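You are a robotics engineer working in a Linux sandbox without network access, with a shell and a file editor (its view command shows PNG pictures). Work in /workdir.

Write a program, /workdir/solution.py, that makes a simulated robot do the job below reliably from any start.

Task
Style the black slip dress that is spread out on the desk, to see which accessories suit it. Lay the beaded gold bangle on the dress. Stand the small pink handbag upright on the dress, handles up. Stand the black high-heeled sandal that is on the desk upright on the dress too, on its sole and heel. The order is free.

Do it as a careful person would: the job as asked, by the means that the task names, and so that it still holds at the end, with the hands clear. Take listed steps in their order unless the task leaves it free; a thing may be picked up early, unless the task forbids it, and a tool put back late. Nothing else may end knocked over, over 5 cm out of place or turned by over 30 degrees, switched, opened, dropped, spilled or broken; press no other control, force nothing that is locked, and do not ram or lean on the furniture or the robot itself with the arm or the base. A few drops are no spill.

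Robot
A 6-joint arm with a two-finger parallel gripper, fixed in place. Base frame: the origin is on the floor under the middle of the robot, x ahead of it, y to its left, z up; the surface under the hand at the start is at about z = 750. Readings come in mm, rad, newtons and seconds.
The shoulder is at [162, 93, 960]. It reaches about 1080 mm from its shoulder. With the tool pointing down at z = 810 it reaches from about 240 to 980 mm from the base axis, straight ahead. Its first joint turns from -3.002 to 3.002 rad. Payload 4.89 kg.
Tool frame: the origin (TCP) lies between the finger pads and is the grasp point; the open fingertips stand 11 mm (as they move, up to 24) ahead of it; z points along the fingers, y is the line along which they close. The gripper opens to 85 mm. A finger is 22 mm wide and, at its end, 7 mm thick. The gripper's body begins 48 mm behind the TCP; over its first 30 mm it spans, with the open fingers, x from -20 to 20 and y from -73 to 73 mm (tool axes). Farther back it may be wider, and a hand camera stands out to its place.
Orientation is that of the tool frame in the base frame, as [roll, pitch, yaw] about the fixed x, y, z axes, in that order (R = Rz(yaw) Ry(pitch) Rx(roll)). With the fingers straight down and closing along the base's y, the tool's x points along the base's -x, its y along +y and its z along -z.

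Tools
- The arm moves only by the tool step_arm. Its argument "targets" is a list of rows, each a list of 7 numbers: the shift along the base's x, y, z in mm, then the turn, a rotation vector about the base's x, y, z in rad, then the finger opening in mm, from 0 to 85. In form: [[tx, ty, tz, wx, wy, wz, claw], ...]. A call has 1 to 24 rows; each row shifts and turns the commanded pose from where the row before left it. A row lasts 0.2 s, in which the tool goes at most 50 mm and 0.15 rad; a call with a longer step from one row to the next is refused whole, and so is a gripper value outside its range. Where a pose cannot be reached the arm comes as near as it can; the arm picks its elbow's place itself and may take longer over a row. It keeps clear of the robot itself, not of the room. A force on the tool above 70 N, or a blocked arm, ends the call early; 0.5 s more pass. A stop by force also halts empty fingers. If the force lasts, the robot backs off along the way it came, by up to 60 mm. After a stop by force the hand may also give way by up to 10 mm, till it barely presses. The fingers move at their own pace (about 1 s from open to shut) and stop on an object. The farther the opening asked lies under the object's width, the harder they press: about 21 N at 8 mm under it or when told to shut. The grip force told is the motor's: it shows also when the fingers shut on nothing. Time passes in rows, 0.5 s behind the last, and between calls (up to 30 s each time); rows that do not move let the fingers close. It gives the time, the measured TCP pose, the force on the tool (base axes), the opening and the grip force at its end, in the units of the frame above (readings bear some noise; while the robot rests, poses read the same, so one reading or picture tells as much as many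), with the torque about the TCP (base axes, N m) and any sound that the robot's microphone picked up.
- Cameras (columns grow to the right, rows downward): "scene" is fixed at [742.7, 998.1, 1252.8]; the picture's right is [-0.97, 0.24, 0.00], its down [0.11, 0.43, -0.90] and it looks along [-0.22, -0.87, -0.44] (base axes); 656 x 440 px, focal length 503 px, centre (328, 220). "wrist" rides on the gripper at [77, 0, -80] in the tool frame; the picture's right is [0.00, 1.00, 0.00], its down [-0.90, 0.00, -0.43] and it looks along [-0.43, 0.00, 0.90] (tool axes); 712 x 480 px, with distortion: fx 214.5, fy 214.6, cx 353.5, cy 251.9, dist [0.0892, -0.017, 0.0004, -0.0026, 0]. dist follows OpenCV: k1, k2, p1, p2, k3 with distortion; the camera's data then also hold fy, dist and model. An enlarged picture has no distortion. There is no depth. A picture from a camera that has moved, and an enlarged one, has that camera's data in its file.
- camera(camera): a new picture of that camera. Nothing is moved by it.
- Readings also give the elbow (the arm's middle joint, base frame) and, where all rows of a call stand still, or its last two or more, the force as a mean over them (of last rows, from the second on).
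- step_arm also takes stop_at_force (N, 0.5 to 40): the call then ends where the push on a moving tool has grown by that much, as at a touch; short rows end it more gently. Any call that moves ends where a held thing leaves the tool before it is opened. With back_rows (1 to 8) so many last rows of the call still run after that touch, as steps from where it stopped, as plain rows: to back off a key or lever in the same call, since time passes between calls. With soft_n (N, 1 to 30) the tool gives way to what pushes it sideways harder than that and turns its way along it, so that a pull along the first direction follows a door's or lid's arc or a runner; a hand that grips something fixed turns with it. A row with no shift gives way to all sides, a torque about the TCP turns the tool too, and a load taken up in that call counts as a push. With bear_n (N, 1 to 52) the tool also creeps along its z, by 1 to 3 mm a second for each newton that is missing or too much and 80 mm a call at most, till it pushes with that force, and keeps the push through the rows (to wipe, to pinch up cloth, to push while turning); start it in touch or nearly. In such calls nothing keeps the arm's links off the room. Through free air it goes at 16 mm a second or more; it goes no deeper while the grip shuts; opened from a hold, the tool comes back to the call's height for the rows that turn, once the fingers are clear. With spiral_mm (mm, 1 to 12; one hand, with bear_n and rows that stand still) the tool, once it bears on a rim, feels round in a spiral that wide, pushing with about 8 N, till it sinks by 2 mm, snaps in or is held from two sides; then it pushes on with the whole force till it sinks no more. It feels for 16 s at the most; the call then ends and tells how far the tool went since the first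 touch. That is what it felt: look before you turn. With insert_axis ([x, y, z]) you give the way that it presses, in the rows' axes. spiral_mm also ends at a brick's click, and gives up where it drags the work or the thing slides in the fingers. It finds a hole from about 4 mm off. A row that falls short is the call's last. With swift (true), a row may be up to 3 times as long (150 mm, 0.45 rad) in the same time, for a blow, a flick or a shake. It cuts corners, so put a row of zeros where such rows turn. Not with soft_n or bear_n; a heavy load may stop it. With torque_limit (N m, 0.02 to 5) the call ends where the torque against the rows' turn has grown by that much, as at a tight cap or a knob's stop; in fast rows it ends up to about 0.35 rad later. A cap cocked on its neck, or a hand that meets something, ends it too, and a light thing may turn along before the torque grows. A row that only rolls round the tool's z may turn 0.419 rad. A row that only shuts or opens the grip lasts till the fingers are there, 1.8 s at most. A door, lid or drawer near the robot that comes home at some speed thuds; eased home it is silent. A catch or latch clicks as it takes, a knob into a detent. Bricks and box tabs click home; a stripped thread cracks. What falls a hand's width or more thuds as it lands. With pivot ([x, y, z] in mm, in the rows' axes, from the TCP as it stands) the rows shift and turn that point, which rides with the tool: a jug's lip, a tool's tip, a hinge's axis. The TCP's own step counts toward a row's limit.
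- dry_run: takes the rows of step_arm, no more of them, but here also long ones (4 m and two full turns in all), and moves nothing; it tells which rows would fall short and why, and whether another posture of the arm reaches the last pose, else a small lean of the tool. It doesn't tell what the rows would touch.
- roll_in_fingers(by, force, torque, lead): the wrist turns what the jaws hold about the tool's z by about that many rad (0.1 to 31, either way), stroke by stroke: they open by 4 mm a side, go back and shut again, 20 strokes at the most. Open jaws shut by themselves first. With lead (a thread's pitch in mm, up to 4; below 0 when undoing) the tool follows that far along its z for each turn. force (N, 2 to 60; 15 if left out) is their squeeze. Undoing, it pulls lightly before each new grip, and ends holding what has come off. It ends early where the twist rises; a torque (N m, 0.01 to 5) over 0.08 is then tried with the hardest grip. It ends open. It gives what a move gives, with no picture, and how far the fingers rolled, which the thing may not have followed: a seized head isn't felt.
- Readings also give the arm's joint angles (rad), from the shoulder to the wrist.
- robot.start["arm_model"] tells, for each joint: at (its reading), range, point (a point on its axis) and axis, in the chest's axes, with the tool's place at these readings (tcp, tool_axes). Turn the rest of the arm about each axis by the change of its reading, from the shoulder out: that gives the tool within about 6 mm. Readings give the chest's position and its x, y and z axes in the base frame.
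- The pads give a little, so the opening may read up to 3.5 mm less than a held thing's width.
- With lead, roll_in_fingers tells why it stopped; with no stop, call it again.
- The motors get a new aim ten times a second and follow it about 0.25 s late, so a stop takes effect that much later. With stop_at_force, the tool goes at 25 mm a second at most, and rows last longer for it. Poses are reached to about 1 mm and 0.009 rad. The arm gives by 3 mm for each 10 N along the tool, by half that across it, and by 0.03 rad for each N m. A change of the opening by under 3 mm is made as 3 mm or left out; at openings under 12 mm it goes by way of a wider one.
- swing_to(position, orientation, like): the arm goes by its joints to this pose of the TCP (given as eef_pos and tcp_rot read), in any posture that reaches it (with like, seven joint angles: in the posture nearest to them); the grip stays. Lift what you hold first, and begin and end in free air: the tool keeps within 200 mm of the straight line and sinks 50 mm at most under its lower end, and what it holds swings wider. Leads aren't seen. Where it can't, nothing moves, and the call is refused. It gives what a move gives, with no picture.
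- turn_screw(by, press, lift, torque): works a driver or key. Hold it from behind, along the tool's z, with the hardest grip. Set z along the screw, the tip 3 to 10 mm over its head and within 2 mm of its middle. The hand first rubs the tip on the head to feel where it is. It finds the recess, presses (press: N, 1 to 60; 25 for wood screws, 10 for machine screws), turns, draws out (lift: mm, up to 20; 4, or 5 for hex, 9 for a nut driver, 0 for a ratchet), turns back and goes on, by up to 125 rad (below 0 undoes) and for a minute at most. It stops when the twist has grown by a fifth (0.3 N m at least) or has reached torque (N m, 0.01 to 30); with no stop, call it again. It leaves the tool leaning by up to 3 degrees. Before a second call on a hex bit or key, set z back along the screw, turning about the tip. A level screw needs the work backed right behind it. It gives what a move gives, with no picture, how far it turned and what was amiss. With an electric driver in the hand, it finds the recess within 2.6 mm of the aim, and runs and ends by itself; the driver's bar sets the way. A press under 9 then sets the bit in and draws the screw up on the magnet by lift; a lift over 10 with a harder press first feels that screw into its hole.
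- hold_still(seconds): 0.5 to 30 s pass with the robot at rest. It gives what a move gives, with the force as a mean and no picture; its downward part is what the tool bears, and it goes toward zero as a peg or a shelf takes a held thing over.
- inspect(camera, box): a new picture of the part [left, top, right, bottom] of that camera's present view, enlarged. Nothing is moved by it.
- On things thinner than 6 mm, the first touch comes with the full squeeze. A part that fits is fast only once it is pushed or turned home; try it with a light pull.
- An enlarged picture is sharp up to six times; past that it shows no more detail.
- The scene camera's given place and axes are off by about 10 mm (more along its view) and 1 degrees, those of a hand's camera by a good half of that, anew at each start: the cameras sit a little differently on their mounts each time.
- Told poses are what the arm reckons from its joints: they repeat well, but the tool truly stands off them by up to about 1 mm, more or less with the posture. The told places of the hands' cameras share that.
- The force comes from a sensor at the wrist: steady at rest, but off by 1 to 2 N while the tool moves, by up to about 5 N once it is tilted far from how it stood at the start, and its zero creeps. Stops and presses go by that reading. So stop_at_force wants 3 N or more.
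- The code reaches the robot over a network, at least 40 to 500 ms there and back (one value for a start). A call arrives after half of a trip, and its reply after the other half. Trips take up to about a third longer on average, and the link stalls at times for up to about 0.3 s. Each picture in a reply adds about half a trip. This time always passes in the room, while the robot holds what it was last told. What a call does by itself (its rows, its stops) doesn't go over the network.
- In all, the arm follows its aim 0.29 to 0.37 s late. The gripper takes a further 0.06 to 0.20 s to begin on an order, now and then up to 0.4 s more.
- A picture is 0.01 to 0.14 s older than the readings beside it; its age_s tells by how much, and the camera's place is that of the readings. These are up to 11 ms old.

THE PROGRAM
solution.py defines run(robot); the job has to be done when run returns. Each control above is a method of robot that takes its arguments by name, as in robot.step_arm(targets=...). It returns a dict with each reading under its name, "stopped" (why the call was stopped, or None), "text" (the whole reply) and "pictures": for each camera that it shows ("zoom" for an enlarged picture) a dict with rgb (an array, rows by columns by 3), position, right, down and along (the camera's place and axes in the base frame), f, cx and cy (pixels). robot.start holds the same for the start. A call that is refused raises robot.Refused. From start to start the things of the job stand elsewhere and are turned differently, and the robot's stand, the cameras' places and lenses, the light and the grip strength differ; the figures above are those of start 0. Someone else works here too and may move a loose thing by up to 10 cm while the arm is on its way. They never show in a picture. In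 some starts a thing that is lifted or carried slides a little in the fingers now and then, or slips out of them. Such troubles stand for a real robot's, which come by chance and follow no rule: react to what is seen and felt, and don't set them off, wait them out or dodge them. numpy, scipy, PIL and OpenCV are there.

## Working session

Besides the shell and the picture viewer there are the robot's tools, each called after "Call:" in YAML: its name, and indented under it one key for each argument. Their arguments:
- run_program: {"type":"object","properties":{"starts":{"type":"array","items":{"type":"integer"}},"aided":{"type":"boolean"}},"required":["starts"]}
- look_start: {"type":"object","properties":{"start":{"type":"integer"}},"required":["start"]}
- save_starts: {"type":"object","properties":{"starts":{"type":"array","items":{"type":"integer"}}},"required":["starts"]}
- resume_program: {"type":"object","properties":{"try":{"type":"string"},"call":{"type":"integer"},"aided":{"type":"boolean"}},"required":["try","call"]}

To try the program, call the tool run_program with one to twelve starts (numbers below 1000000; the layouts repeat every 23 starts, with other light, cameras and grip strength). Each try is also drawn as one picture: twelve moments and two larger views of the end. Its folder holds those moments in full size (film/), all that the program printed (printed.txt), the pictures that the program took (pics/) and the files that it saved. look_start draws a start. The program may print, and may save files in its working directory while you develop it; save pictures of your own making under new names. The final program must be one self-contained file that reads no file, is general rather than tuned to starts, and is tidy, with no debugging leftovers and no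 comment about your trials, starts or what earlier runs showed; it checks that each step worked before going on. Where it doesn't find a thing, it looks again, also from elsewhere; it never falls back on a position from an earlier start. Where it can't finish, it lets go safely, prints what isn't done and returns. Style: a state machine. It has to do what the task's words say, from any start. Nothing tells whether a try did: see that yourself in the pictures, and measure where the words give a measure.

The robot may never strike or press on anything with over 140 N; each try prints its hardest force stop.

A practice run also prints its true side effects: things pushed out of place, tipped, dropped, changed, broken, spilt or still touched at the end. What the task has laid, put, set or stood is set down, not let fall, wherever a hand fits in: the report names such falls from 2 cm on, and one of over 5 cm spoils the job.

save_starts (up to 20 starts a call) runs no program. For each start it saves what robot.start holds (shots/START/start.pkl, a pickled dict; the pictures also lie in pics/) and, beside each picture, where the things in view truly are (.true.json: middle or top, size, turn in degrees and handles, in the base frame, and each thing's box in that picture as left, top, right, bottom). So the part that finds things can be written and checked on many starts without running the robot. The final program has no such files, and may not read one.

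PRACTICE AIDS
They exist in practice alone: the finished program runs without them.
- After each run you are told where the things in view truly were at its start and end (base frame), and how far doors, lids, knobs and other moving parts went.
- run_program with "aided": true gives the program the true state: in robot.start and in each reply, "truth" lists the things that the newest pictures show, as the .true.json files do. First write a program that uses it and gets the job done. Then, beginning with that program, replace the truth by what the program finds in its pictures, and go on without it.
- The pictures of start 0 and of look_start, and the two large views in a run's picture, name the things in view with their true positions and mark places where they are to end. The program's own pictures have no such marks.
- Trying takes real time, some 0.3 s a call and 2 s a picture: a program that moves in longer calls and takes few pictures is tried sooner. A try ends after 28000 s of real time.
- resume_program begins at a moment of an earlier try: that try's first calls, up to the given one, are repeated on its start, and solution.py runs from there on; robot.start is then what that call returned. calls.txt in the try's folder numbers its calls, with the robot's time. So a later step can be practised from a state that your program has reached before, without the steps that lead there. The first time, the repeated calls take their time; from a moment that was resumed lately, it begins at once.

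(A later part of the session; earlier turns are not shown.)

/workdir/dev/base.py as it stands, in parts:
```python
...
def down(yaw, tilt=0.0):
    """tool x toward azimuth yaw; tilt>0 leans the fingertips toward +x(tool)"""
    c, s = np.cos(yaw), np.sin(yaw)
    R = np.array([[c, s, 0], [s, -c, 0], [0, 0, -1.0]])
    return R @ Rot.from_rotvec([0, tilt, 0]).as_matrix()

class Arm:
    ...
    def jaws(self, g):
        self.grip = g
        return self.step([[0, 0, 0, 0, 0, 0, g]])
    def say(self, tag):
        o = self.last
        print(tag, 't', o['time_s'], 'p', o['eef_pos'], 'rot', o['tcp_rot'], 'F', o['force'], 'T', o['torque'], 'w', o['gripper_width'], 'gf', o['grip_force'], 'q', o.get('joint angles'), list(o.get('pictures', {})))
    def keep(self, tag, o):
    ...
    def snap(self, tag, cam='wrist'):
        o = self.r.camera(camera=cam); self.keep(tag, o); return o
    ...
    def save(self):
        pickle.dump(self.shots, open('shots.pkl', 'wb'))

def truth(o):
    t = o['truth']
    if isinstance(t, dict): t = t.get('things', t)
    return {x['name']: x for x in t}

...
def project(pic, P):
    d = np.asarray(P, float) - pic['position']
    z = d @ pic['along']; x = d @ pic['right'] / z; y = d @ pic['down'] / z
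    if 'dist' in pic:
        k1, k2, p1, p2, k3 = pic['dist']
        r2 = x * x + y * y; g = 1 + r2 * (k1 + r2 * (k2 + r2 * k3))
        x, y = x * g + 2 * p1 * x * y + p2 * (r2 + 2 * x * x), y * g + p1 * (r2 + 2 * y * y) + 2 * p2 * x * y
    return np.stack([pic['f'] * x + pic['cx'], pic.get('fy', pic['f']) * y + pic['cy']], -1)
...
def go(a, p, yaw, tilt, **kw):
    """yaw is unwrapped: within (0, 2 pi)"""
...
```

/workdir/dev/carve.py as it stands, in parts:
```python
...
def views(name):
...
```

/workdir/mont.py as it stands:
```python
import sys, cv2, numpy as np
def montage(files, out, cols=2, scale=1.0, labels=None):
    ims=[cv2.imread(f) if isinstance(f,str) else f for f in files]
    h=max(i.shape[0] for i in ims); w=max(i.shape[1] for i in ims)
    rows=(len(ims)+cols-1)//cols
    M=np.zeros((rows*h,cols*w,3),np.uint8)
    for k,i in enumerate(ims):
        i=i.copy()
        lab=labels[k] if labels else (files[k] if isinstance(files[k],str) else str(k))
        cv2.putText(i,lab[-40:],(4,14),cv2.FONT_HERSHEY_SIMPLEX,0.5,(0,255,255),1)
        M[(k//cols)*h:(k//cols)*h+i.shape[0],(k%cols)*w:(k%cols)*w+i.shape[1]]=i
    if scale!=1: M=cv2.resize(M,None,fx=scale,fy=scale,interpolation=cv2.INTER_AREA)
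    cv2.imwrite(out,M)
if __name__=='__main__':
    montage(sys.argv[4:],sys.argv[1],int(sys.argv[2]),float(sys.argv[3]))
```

View /workdir/v/a.png

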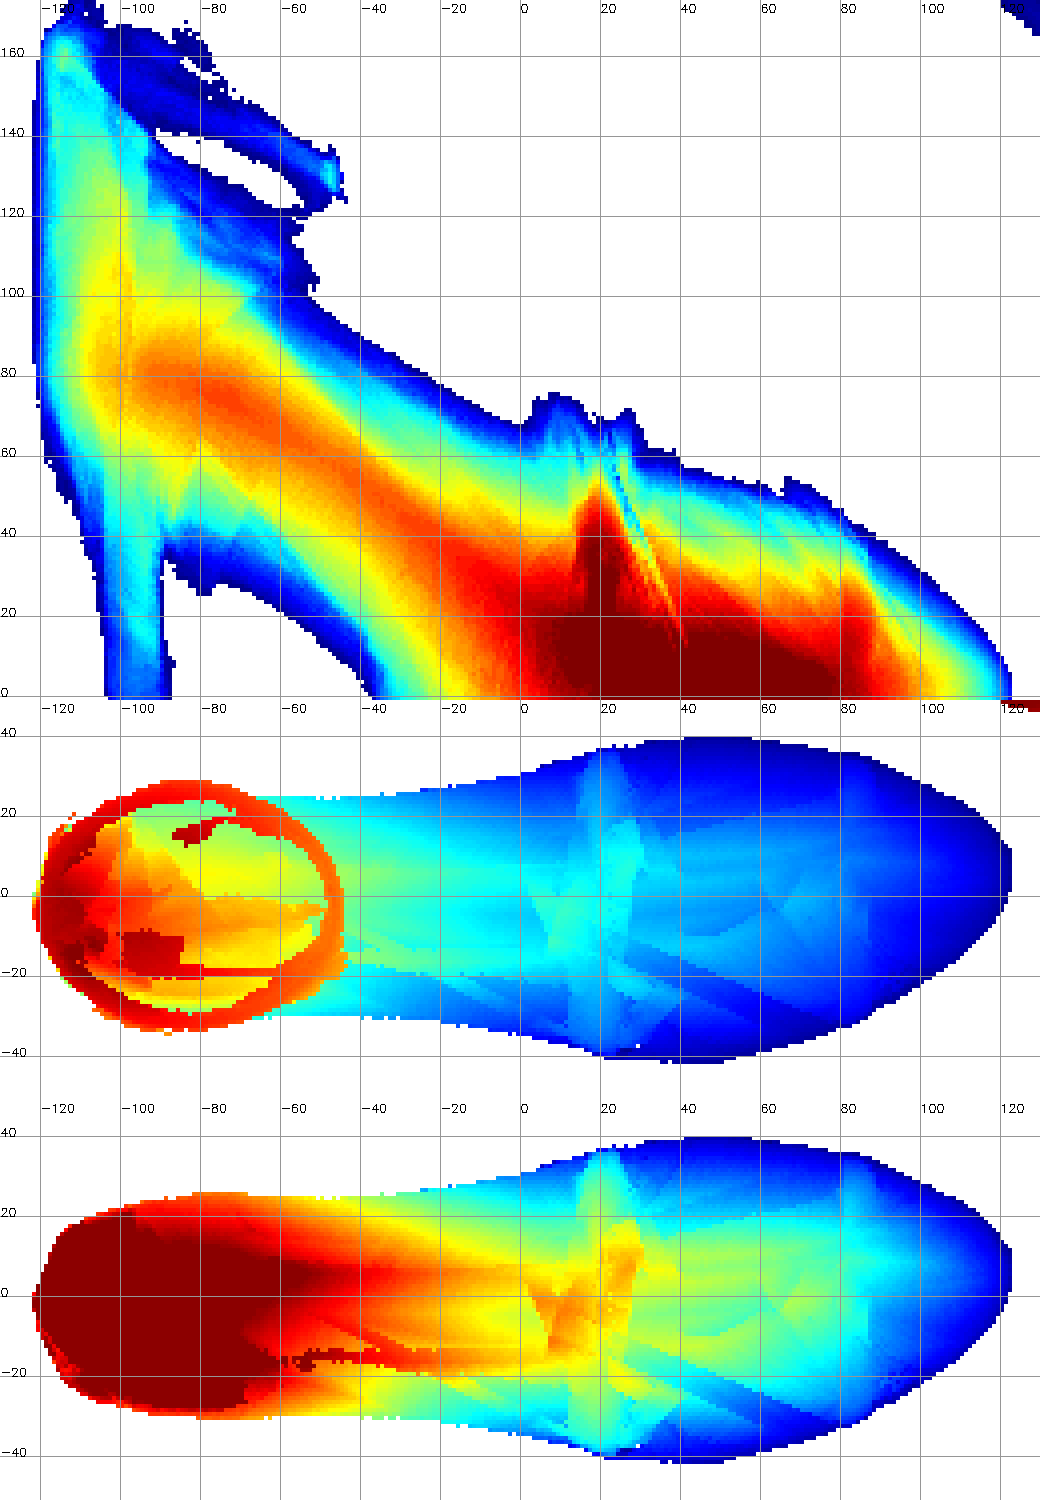

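```bash
cd /workdir; cat > dev/bagrect.py <<'E'
from carve import *
sys.path.insert(0,'/workdir')
from mont import montage
V=views('small handbag')
for p in V: print(p['tag'],p['position'].round())
def rect(p,fn,ur,vr,s=2.5):
    a,b=np.meshgrid(np.arange(ur[0],ur[1],1/s),np.arange(vr[1],vr[0],-1/s))
    uv=project(p,fn(a,b)).astype(np.float32)
    im=cv2.remap(p['rgb'][...,::-1],uv[...,0],uv[...,1],cv2.INTER_CUBIC)
    im=(255*(im/255.)**2).astype(np.uint8)
    for x in range(-120,130,20): 
        for y in range(-60,280,20): cv2.circle(im,(int((x-ur[0])*s),int((vr[1]-y)*s)),1,(255,0,0) if x and y%100 else (0,200,0),-1)
    return im
ims=[];L=[]
for p in V:
    c=p['position']
    if abs(c[1])>250 and abs(c[0])<abs(c[1]):
        sg=np.sign(c[1])
        ims.append(rect(p,lambda a,b:np.stack([a,sg*np.interp(b,[0,100,170,250],[38,35,27,27]),b],-1),(-120,120),(-10,270),2));L.append(p['tag'])
montage(ims[:4],'v/a.png',4,1,L)
ims=[rect(p,lambda a,b:np.stack([a,b,0*a+170],-1),(-120,120),(-60,60),3) for p in V if np.hypot(*p['position'][:2])<60]
montage(ims[:4],'v/b.png',2)
E
python3 dev/bagrect.py; python3 mont.py v/c.png 1 1 v/a.png; python3 -c "
import cv2,numpy as np
a=cv2.imread('v/a.png');b=cv2.imread('v/b.png');w=max(a.shape[1],b.shape[1])
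cv2.imwrite('v/c.png',np.vstack([np.pad(i,((0,0),(0,w-i.shape[1]),(0,0))) for i in (a,b)]))"
```

```text
2:90:0:z [ 286. -261.  425.]
2:90:50:z [-60. -41. 424.]
2:90:-50:z [ 341. -121.  433.]
2:135:-45:z [300. 144. 463.]
2:180:0:z [  0.  -3. 600.]
2:180:50:z [  0.  -5. 598.]
2:180:-25:z [  1.  -4. 598.]
2:225:-45:z [-145.  299.  463.]
2:225:50:z [ 110. -224.  450.]
2:270:0:z [  4.   0. 601.]
2:135:50:z [-86. -30. 544.]
3:90:0:z [-189. -177.  422.]
3:90:50:z [-68. 275. 426.]
3:90:-50:z [  64. -351.  428.]
3:135:-45:z [ 270. -187.  458.]
3:180:0:z [ -1.   2. 594.]
3:180:50:z [-132.  -22.  538.]
3:180:-25:z [-130.  -21.  539.]
3:225:-45:z [194. 266. 465.]
3:225:50:z [-183. -259.  434.]
3:270:0:z [ -4.  -3. 594.]
3:135:50:z [-137.   97.  503.]
```

View /workdir/v/c.png

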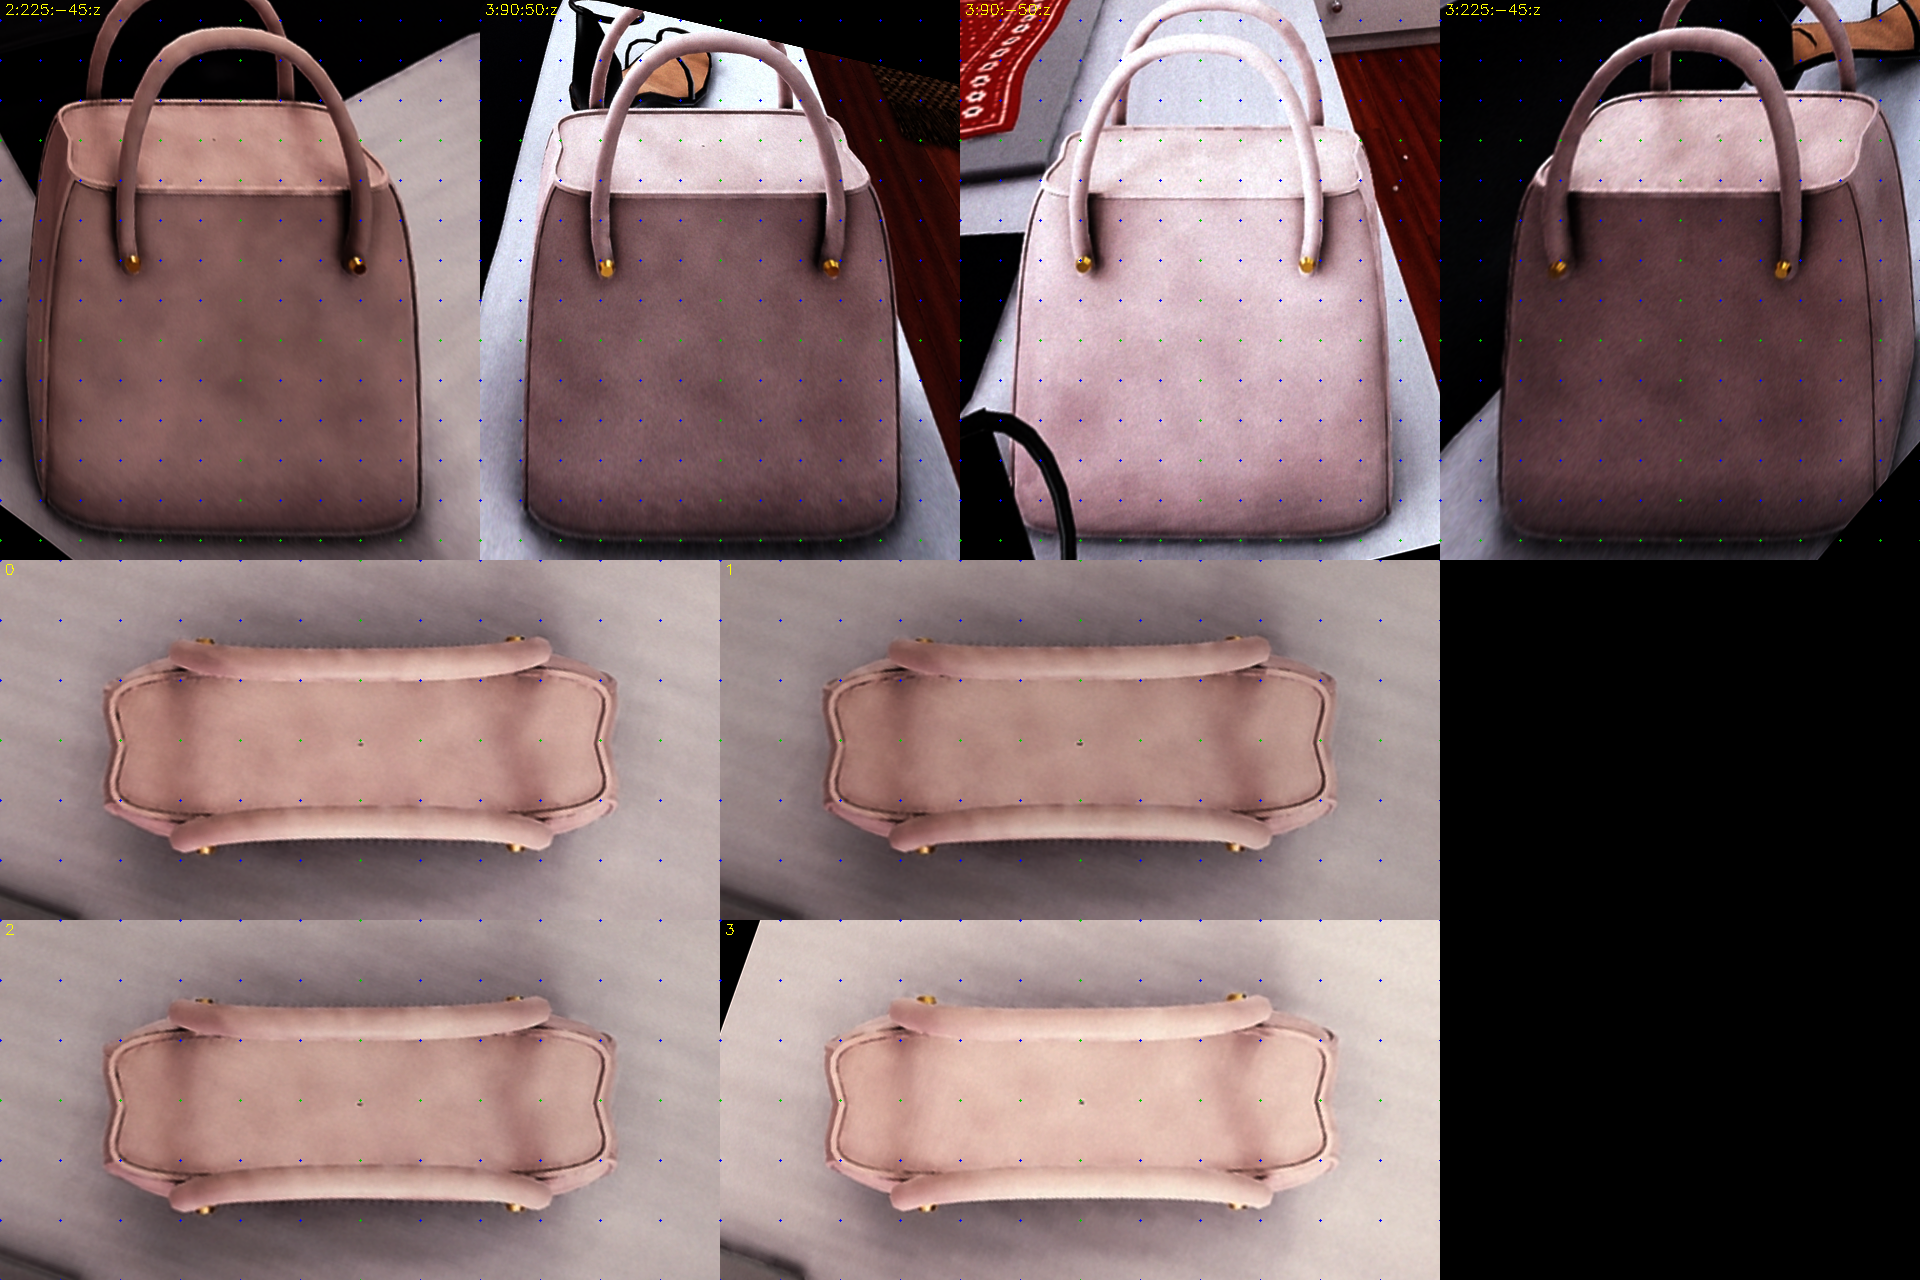

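```bash
cd /workdir; cat dev/base.py > solution.py; cat >> solution.py <<'E'

def unwrap(yaw, p):
    mid = np.pi + np.arctan2(p[1], p[0] - 60) - 0.25
    return mid + (yaw - mid + np.pi) % (2 * np.pi) - np.pi, mid

def run(robot):
    a = Arm(robot)
    T = truth(robot.start)
    def tell(name):
        o = a.snap(name, 'scene'); t = truth(o).get(name); print('   truth', t and (t['centre'], t['yaw'], t['tilt'], t['foot_top_z']))
        a.snap(name)
    def still(tag):
        a.last = robot.hold_still(seconds=0.5); a.say(tag)
    go(a, np.array([a.p[0], a.p[1], 1100]), np.pi, 0)
    d = np.array(T['slip dress']['centre'])
    for name, goal in (('small handbag', d[:2] + [-90, -110]), ('black evening sandal', d[:2] + [-70, 140]), ('beaded bangle', d[:2] + [30, 290])):
        c = np.array(T[name]['centre']); az = np.radians(T[name]['yaw'] - 90); tilt = 0
        yaw, mid = unwrap(az, c)
        if 'bag' in name:
            yaw = mid + (az - mid + np.pi / 2) % np.pi - np.pi / 2
            g = np.array([c[0], c[1], 750 + 243]); op = 85; yaw2 = np.pi / 2 if yaw < np.pi else 1.5 * np.pi
        elif 'sandal' in name:
            g = np.array([c[0] - 15 * np.cos(az) + 2.5 * np.sin(az), c[1] - 15 * np.sin(az) - 2.5 * np.cos(az), 750 + 36]); op = 85; tilt = -np.radians(15); yaw2 = np.pi / 2 if yaw < np.pi else 1.5 * np.pi
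        else:
            yaw = np.pi; g = np.array([c[0], c[1] + 34.5, 750 + 26]); op = 42; yaw2 = np.pi
        a.grip = op
        R = down(yaw, tilt)
        h = g - 100 * R[:, 2]
        go(a, np.array([*h[:2], 1100]), yaw, tilt)
        go(a, h, yaw, tilt); still('hover'); tell(name)
        go(a, g, yaw, tilt, mm=15); still('at'); tell(name)
        a.jaws(0); a.say('closed'); still('closed'); tell(name)
        go(a, a.p + [0, 0, 35], yaw, tilt, mm=10); still('lifted'); tell(name)
        go(a, np.array([*goal, a.p[2]]), yaw2, tilt, mm=25, rad=0.1); still('carried'); tell(name)
        go(a, np.array([*goal, g[2] + 10]), yaw2, tilt, mm=10); still('low')
        for i in range(8):
            go(a, a.p - [0, 0, 2], yaw2, tilt); still('down')
            if a.last['force'][2] > 3: break
        tell(name)
        a.jaws(op); still('open'); tell(name)
        go(a, a.p - 100 * a.R[:, 2], yaw2, tilt, mm=20); tell(name)
        go(a, np.array([a.p[0] - 50, a.p[1], 1100]), yaw2, 0)
    a.save()
E
sed -i "s/, 'q', o.get('joint angles'), list(o.get('pictures', {})))/)/" solution.py dev/base.py
```

```text
(no output)
```

Call:
run_program:
  starts: [2]
  aided: true

```text
start 2: the program ran to its end; ended at 133 s after 138 calls; force stops 0; side effects: evening sandal r tipped; picture: runs/004_start2/film.png
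truly, at the start (base frame, mm): beaded bangle middle [555.0, 237.0, 755.0], turned -100.0 degrees; slip dress middle [955.0, -1.0, 752.0], its own corners (two of the hem, then the upper outer ends) [[725.0, -373.0, 751.0], [1184.0, -374.0, 751.0], [1063.0, 549.0, 751.0], [848.0, 549.0, 751.0]], the middle of its top edge [955.0, 349.0, 751.0], 100% lying open; small handbag middle [612.0, -346.0, 876.0], turned -161.0 degrees; black evening sandal middle [595.0, 87.0, 833.0], turned -80.0 degrees
truly, at the end (base frame, mm): beaded bangle middle [938.0, 258.0, 759.0], turned -103.0 degrees; slip dress middle [959.0, 0.0, 752.0], its own corners (two of the hem, then the upper outer ends) [[721.0, -365.0, 751.0], [1184.0, -374.0, 751.0], [1062.0, 547.0, 751.0], [843.0, 533.0, 751.0]], the middle of its top edge [966.0, 344.0, 751.0], 100% lying open; small handbag middle [863.0, -114.0, 878.0], turned -180.0 degrees; black evening sandal middle [1024.0, 102.0, 798.0], turned -57.0 degrees; jewellery box lid middle [819.0, 700.0, 804.0], turned to -0.0 degrees (shut 0.0, open 105.0)
truly, parts that move: jewellery box lid turns from 0 (shut) to 105 (open) degrees: -0 at the start, -0 to -0 on the way, -0 at the end
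w 85.2 gf 0.1
   truth ([887.0, 124.0, 836.0], -1.0, 0, [752.0, 920.0])
   truth ([887.0, 124.0, 836.0], -1.0, 0, [752.0, 920.0])
hover t 93.1 p [555.7, 271.7, 876.1] rot [-3.14, 0.004, -3.138] F [0.1, 0.4, 0.3] T [-0.07, -0.01, 0.0] w 42.0 gf 0.1
   truth ([555.0, 237.0, 755.0], -100.0, 0, [748.0, 763.0])
at t 96.6 p [554.6, 271.4, 776.0] rot [3.14, -0.002, 3.138] F [0.1, 0.3, 0.3] T [-0.04, 0.0, 0.01] w 42.0 gf 0.0
   truth ([555.0, 237.0, 755.0], -100.0, 0, [748.0, 763.0])
closed t 98.4 p [554.6, 271.4, 776.0] rot [3.14, -0.002, 3.138] F [0.0, 0.2, 0.3] T [-0.02, -0.02, 0.01] w 14.5 gf 28.3
closed t 99.4 p [554.6, 271.4, 776.0] rot [3.14, -0.002, 3.138] F [0.2, 0.2, 0.2] T [-0.03, 0.01, 0.01] w 14.5 gf 28.9
   truth ([555.0, 241.0, 756.0], -102.0, 0, [748.0, 763.0])
lifted t 102.3 p [554.4, 271.7, 811.0] rot [3.138, -0.002, 3.138] F [0.3, 0.2, -0.2] T [-0.03, 0.02, -0.01] w 14.5 gf 28.5
   truth ([555.0, 241.0, 791.0], -102.0, 0, [783.0, 798.0])
carried t 107.8 p [935.9, 287.1, 810.8] rot [-3.136, 0.003, -3.136] F [-0.3, 0.1, -0.5] T [-0.03, -0.05, -0.01] w 14.5 gf 28.9
   truth ([936.0, 256.0, 790.0], -101.0, 1, [783.0, 798.0])
low t 110.1 p [936.5, 287.6, 809.8] rot [-3.138, 0.005, -3.136] F [0.2, 0.3, -0.4] T [-0.03, 0.0, 0.01] w 14.5 gf 28.7
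down t 112.1 p [936.6, 287.4, 807.6] rot [3.138, 0.002, 3.138] F [0.1, 0.1, -0.2] T [0.0, 0.01, 0.02] w 14.5 gf 29.0
down t 114.1 p [936.3, 287.5, 805.5] rot [3.138, 0.0, 3.138] F [0.2, 0.0, -0.1] T [0.01, 0.02, 0.02] w 14.5 gf 29.1
down t 116.2 p [936.6, 287.6, 803.6] rot [-3.138, 0.003, -3.136] F [0.2, 0.0, 0.0] T [0.01, 0.03, 0.0] w 14.5 gf 29.1
down t 119.1 p [936.4, 287.6, 801.6] rot [3.138, 0.0, 3.138] F [0.2, -0.1, 0.2] T [0.01, 0.03, 0.0] w 14.5 gf 29.0
down t 121.1 p [936.3, 287.5, 799.5] rot [-3.14, 0.0, -3.138] F [-0.1, 0.1, 0.0] T [0.0, -0.01, 0.0] w 14.5 gf 28.9
down t 123.2 p [936.4, 287.4, 797.7] rot [-3.14, 0.0, -3.138] F [-0.1, 0.2, 0.0] T [-0.01, 0.0, -0.01] w 14.5 gf 28.9
down t 125.2 p [936.4, 287.3, 795.7] rot [-3.14, 0.0, 3.136] F [-0.2, 0.1, 0.4] T [-0.01, -0.03, 0.0] w 14.5 gf 28.9
down t 127.2 p [936.4, 287.4, 793.4] rot [-3.14, 0.0, -3.138] F [-0.1, 0.1, 0.0] T [-0.02, -0.03, 0.0] w 14.5 gf 29.3
   truth ([937.0, 257.0, 773.0], -101.0, 0, [766.0, 780.0])
open t 130.1 p [936.4, 287.4, 793.4] rot [-3.14, 0.0, -3.138] F [0.1, 0.4, 0.0] T [-0.06, -0.01, 0.0] w 42.5 gf 0.1
   truth ([938.0, 258.0, 759.0], -103.0, 0, [752.0, 766.0])
   truth ([938.0, 258.0, 759.0], -103.0, 0, [752.0, 766.0])
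```

```bash
cd /workdir; head -48 runs/004_start2/printed.txt | sed 's/rot \[[^]]*\] //'
```

```text
hover t 6.4 p [612.5, -345.9, 1093.1] F [0.1, -0.3, -0.1] T [0.04, 0.01, 0.01] w 85.2 gf 0.1
   truth ([612.0, -346.0, 876.0], -161.0, 0, [750.0, 1002.0])
at t 9.9 p [611.6, -345.9, 993.2] F [0.0, -0.1, 0.1] T [0.01, -0.01, 0.02] w 85.2 gf 0.2
   truth ([612.0, -346.0, 876.0], -161.0, 0, [750.0, 1002.0])
closed t 12.4 p [611.8, -345.8, 993.3] F [0.4, 0.0, -0.2] T [0.01, 0.01, 0.03] w 54.5 gf 28.5
closed t 13.4 p [611.8, -345.8, 993.3] F [0.3, 0.0, 0.1] T [0.01, 0.0, 0.01] w 54.5 gf 28.6
   truth ([612.0, -346.0, 876.0], -161.0, 0, [750.0, 1002.0])
lifted t 16.3 p [611.6, -345.8, 1028.5] F [-0.1, 0.1, -4.4] T [0.01, -0.01, -0.01] w 54.5 gf 27.7
   truth ([611.0, -348.0, 910.0], -161.0, 1, [783.0, 1038.0])
carried t 21.2 p [864.8, -110.8, 1028.1] F [-0.4, 0.2, -4.2] T [0.0, -0.06, 0.0] w 54.5 gf 28.6
   truth ([864.0, -116.0, 910.0], -179.0, 2, [780.0, 1040.0])
low t 23.9 p [865.3, -110.8, 1003.1] F [-0.3, 0.1, -3.6] T [0.01, -0.04, 0.01] w 54.5 gf 28.8
down t 25.9 p [865.5, -110.9, 1001.0] F [-0.2, 0.3, -3.9] T [-0.01, -0.05, 0.0] w 54.5 gf 28.2
down t 27.9 p [865.5, -111.0, 999.4] F [-0.3, -0.3, -2.9] T [0.04, -0.01, 0.01] w 54.5 gf 28.1
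down t 29.9 p [865.7, -111.3, 998.2] F [-0.1, -1.3, -0.2] T [0.03, -0.02, 0.0] w 54.5 gf 28.6
down t 32.0 p [865.6, -111.7, 996.8] F [-0.2, -1.8, 1.8] T [-0.02, -0.04, 0.0] w 54.5 gf 28.5
down t 34.0 p [865.1, -111.4, 996.4] F [-0.6, -2.2, 4.5] T [-0.02, -0.09, 0.02] w 54.5 gf 28.7
   truth ([864.0, -113.0, 878.0], -180.0, 1, [751.0, 1006.0])
open t 38.0 p [865.1, -111.4, 996.8] F [-0.2, -0.4, 0.0] T [0.05, -0.02, 0.01] w 85.2 gf 0.0
   truth ([863.0, -114.0, 878.0], -180.0, 0, [752.0, 1004.0])
   truth ([863.0, -114.0, 878.0], -180.0, 0, [752.0, 1004.0])
hover t 48.6 p [584.0, 87.1, 883.0] F [-0.3, 0.7, -0.3] T [-0.05, -0.06, -0.02] w 85.2 gf 0.0
   truth ([595.0, 87.0, 833.0], -80.0, 0, [750.0, 917.0])
at t 52.0 p [608.6, 92.1, 785.3] F [-0.5, 0.7, -0.4] T [-0.06, -0.1, -0.03] w 85.2 gf 0.0
   truth ([595.0, 87.0, 833.0], -80.0, 0, [750.0, 917.0])
closed t 54.5 p [609.0, 92.3, 785.5] F [0.0, 1.1, -0.5] T [-0.06, -0.15, -0.01] w 60.8 gf 28.6
closed t 55.6 p [609.0, 92.3, 785.5] F [0.0, 0.9, -0.5] T [-0.05, -0.11, -0.01] w 60.8 gf 28.3
   truth ([596.0, 89.0, 833.0], -81.0, 0, [750.0, 917.0])
lifted t 58.5 p [608.9, 92.1, 820.3] F [-0.5, 0.5, -3.3] T [-0.04, -0.06, -0.05] w 60.8 gf 28.1
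   truth ([596.0, 89.0, 868.0], -81.0, 0, [784.0, 952.0])
carried t 63.4 p [884.1, 140.1, 820.0] F [-0.8, -0.2, -2.3] T [-0.04, -0.08, -0.02] w 60.8 gf 28.5
   truth ([884.0, 127.0, 868.0], -1.0, 1, [783.0, 953.0])
low t 66.3 p [885.9, 138.2, 796.2] F [-0.1, 0.3, -2.0] T [-0.1, 0.03, 0.01] w 60.8 gf 28.4
down t 68.5 p [885.9, 138.3, 794.7] F [-0.3, -0.1, -2.3] T [-0.04, -0.01, -0.01] w 60.8 gf 27.8
down t 70.5 p [886.0, 138.2, 792.7] F [-0.3, 0.1, -2.4] T [-0.05, -0.01, 0.0] w 60.8 gf 28.3
down t 72.6 p [886.1, 138.3, 790.6] F [-0.2, 0.5, -1.9] T [-0.06, 0.01, 0.01] w 60.5 gf 28.3
down t 74.9 p [885.9, 138.5, 789.1] F [-0.6, -0.3, -0.7] T [0.06, -0.06, -0.02] w 60.5 gf 28.7
down t 76.9 p [886.0, 138.2, 787.9] F [-0.3, -1.4, 2.2] T [0.08, -0.04, -0.02] w 60.5 gf 28.7
down t 78.9 p [886.2, 137.8, 787.5] F [-0.5, -1.9, 5.0] T [0.05, 0.02, 0.04] w 60.5 gf 28.3
   truth ([887.0, 124.0, 835.0], -1.0, 0, [751.0, 919.0])
open t 82.8 p [886.0, 137.8, 788.2] F [0.1, 0.0, -0.3] T [0.02, 0.04, 0.01] w 85.2 gf 0.1
   truth ([887.0, 124.0, 836.0], -1.0, 0, [752.0, 920.0])
   truth ([887.0, 124.0, 836.0], -1.0, 0, [752.0, 920.0])
hover t 93.1 p [555.7, 271.7, 876.1] F [0.1, 0.4, 0.3] T [-0.07, -0.01, 0.0] w 42.0 gf 0.1
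   truth ([555.0, 237.0, 755.0], -100.0, 0, [748.0, 763.0])
at t 96.6 p [554.6, 271.4, 776.0] F [0.1, 0.3, 0.3] T [-0.04, 0.0, 0.01] w 42.0 gf 0.0
   truth ([555.0, 237.0, 755.0], -100.0, 0, [748.0, 763.0])
closed t 98.4 p [554.6, 271.4, 776.0] F [0.0, 0.2, 0.3] T [-0.02, -0.02, 0.01] w 14.5 gf 28.3
```

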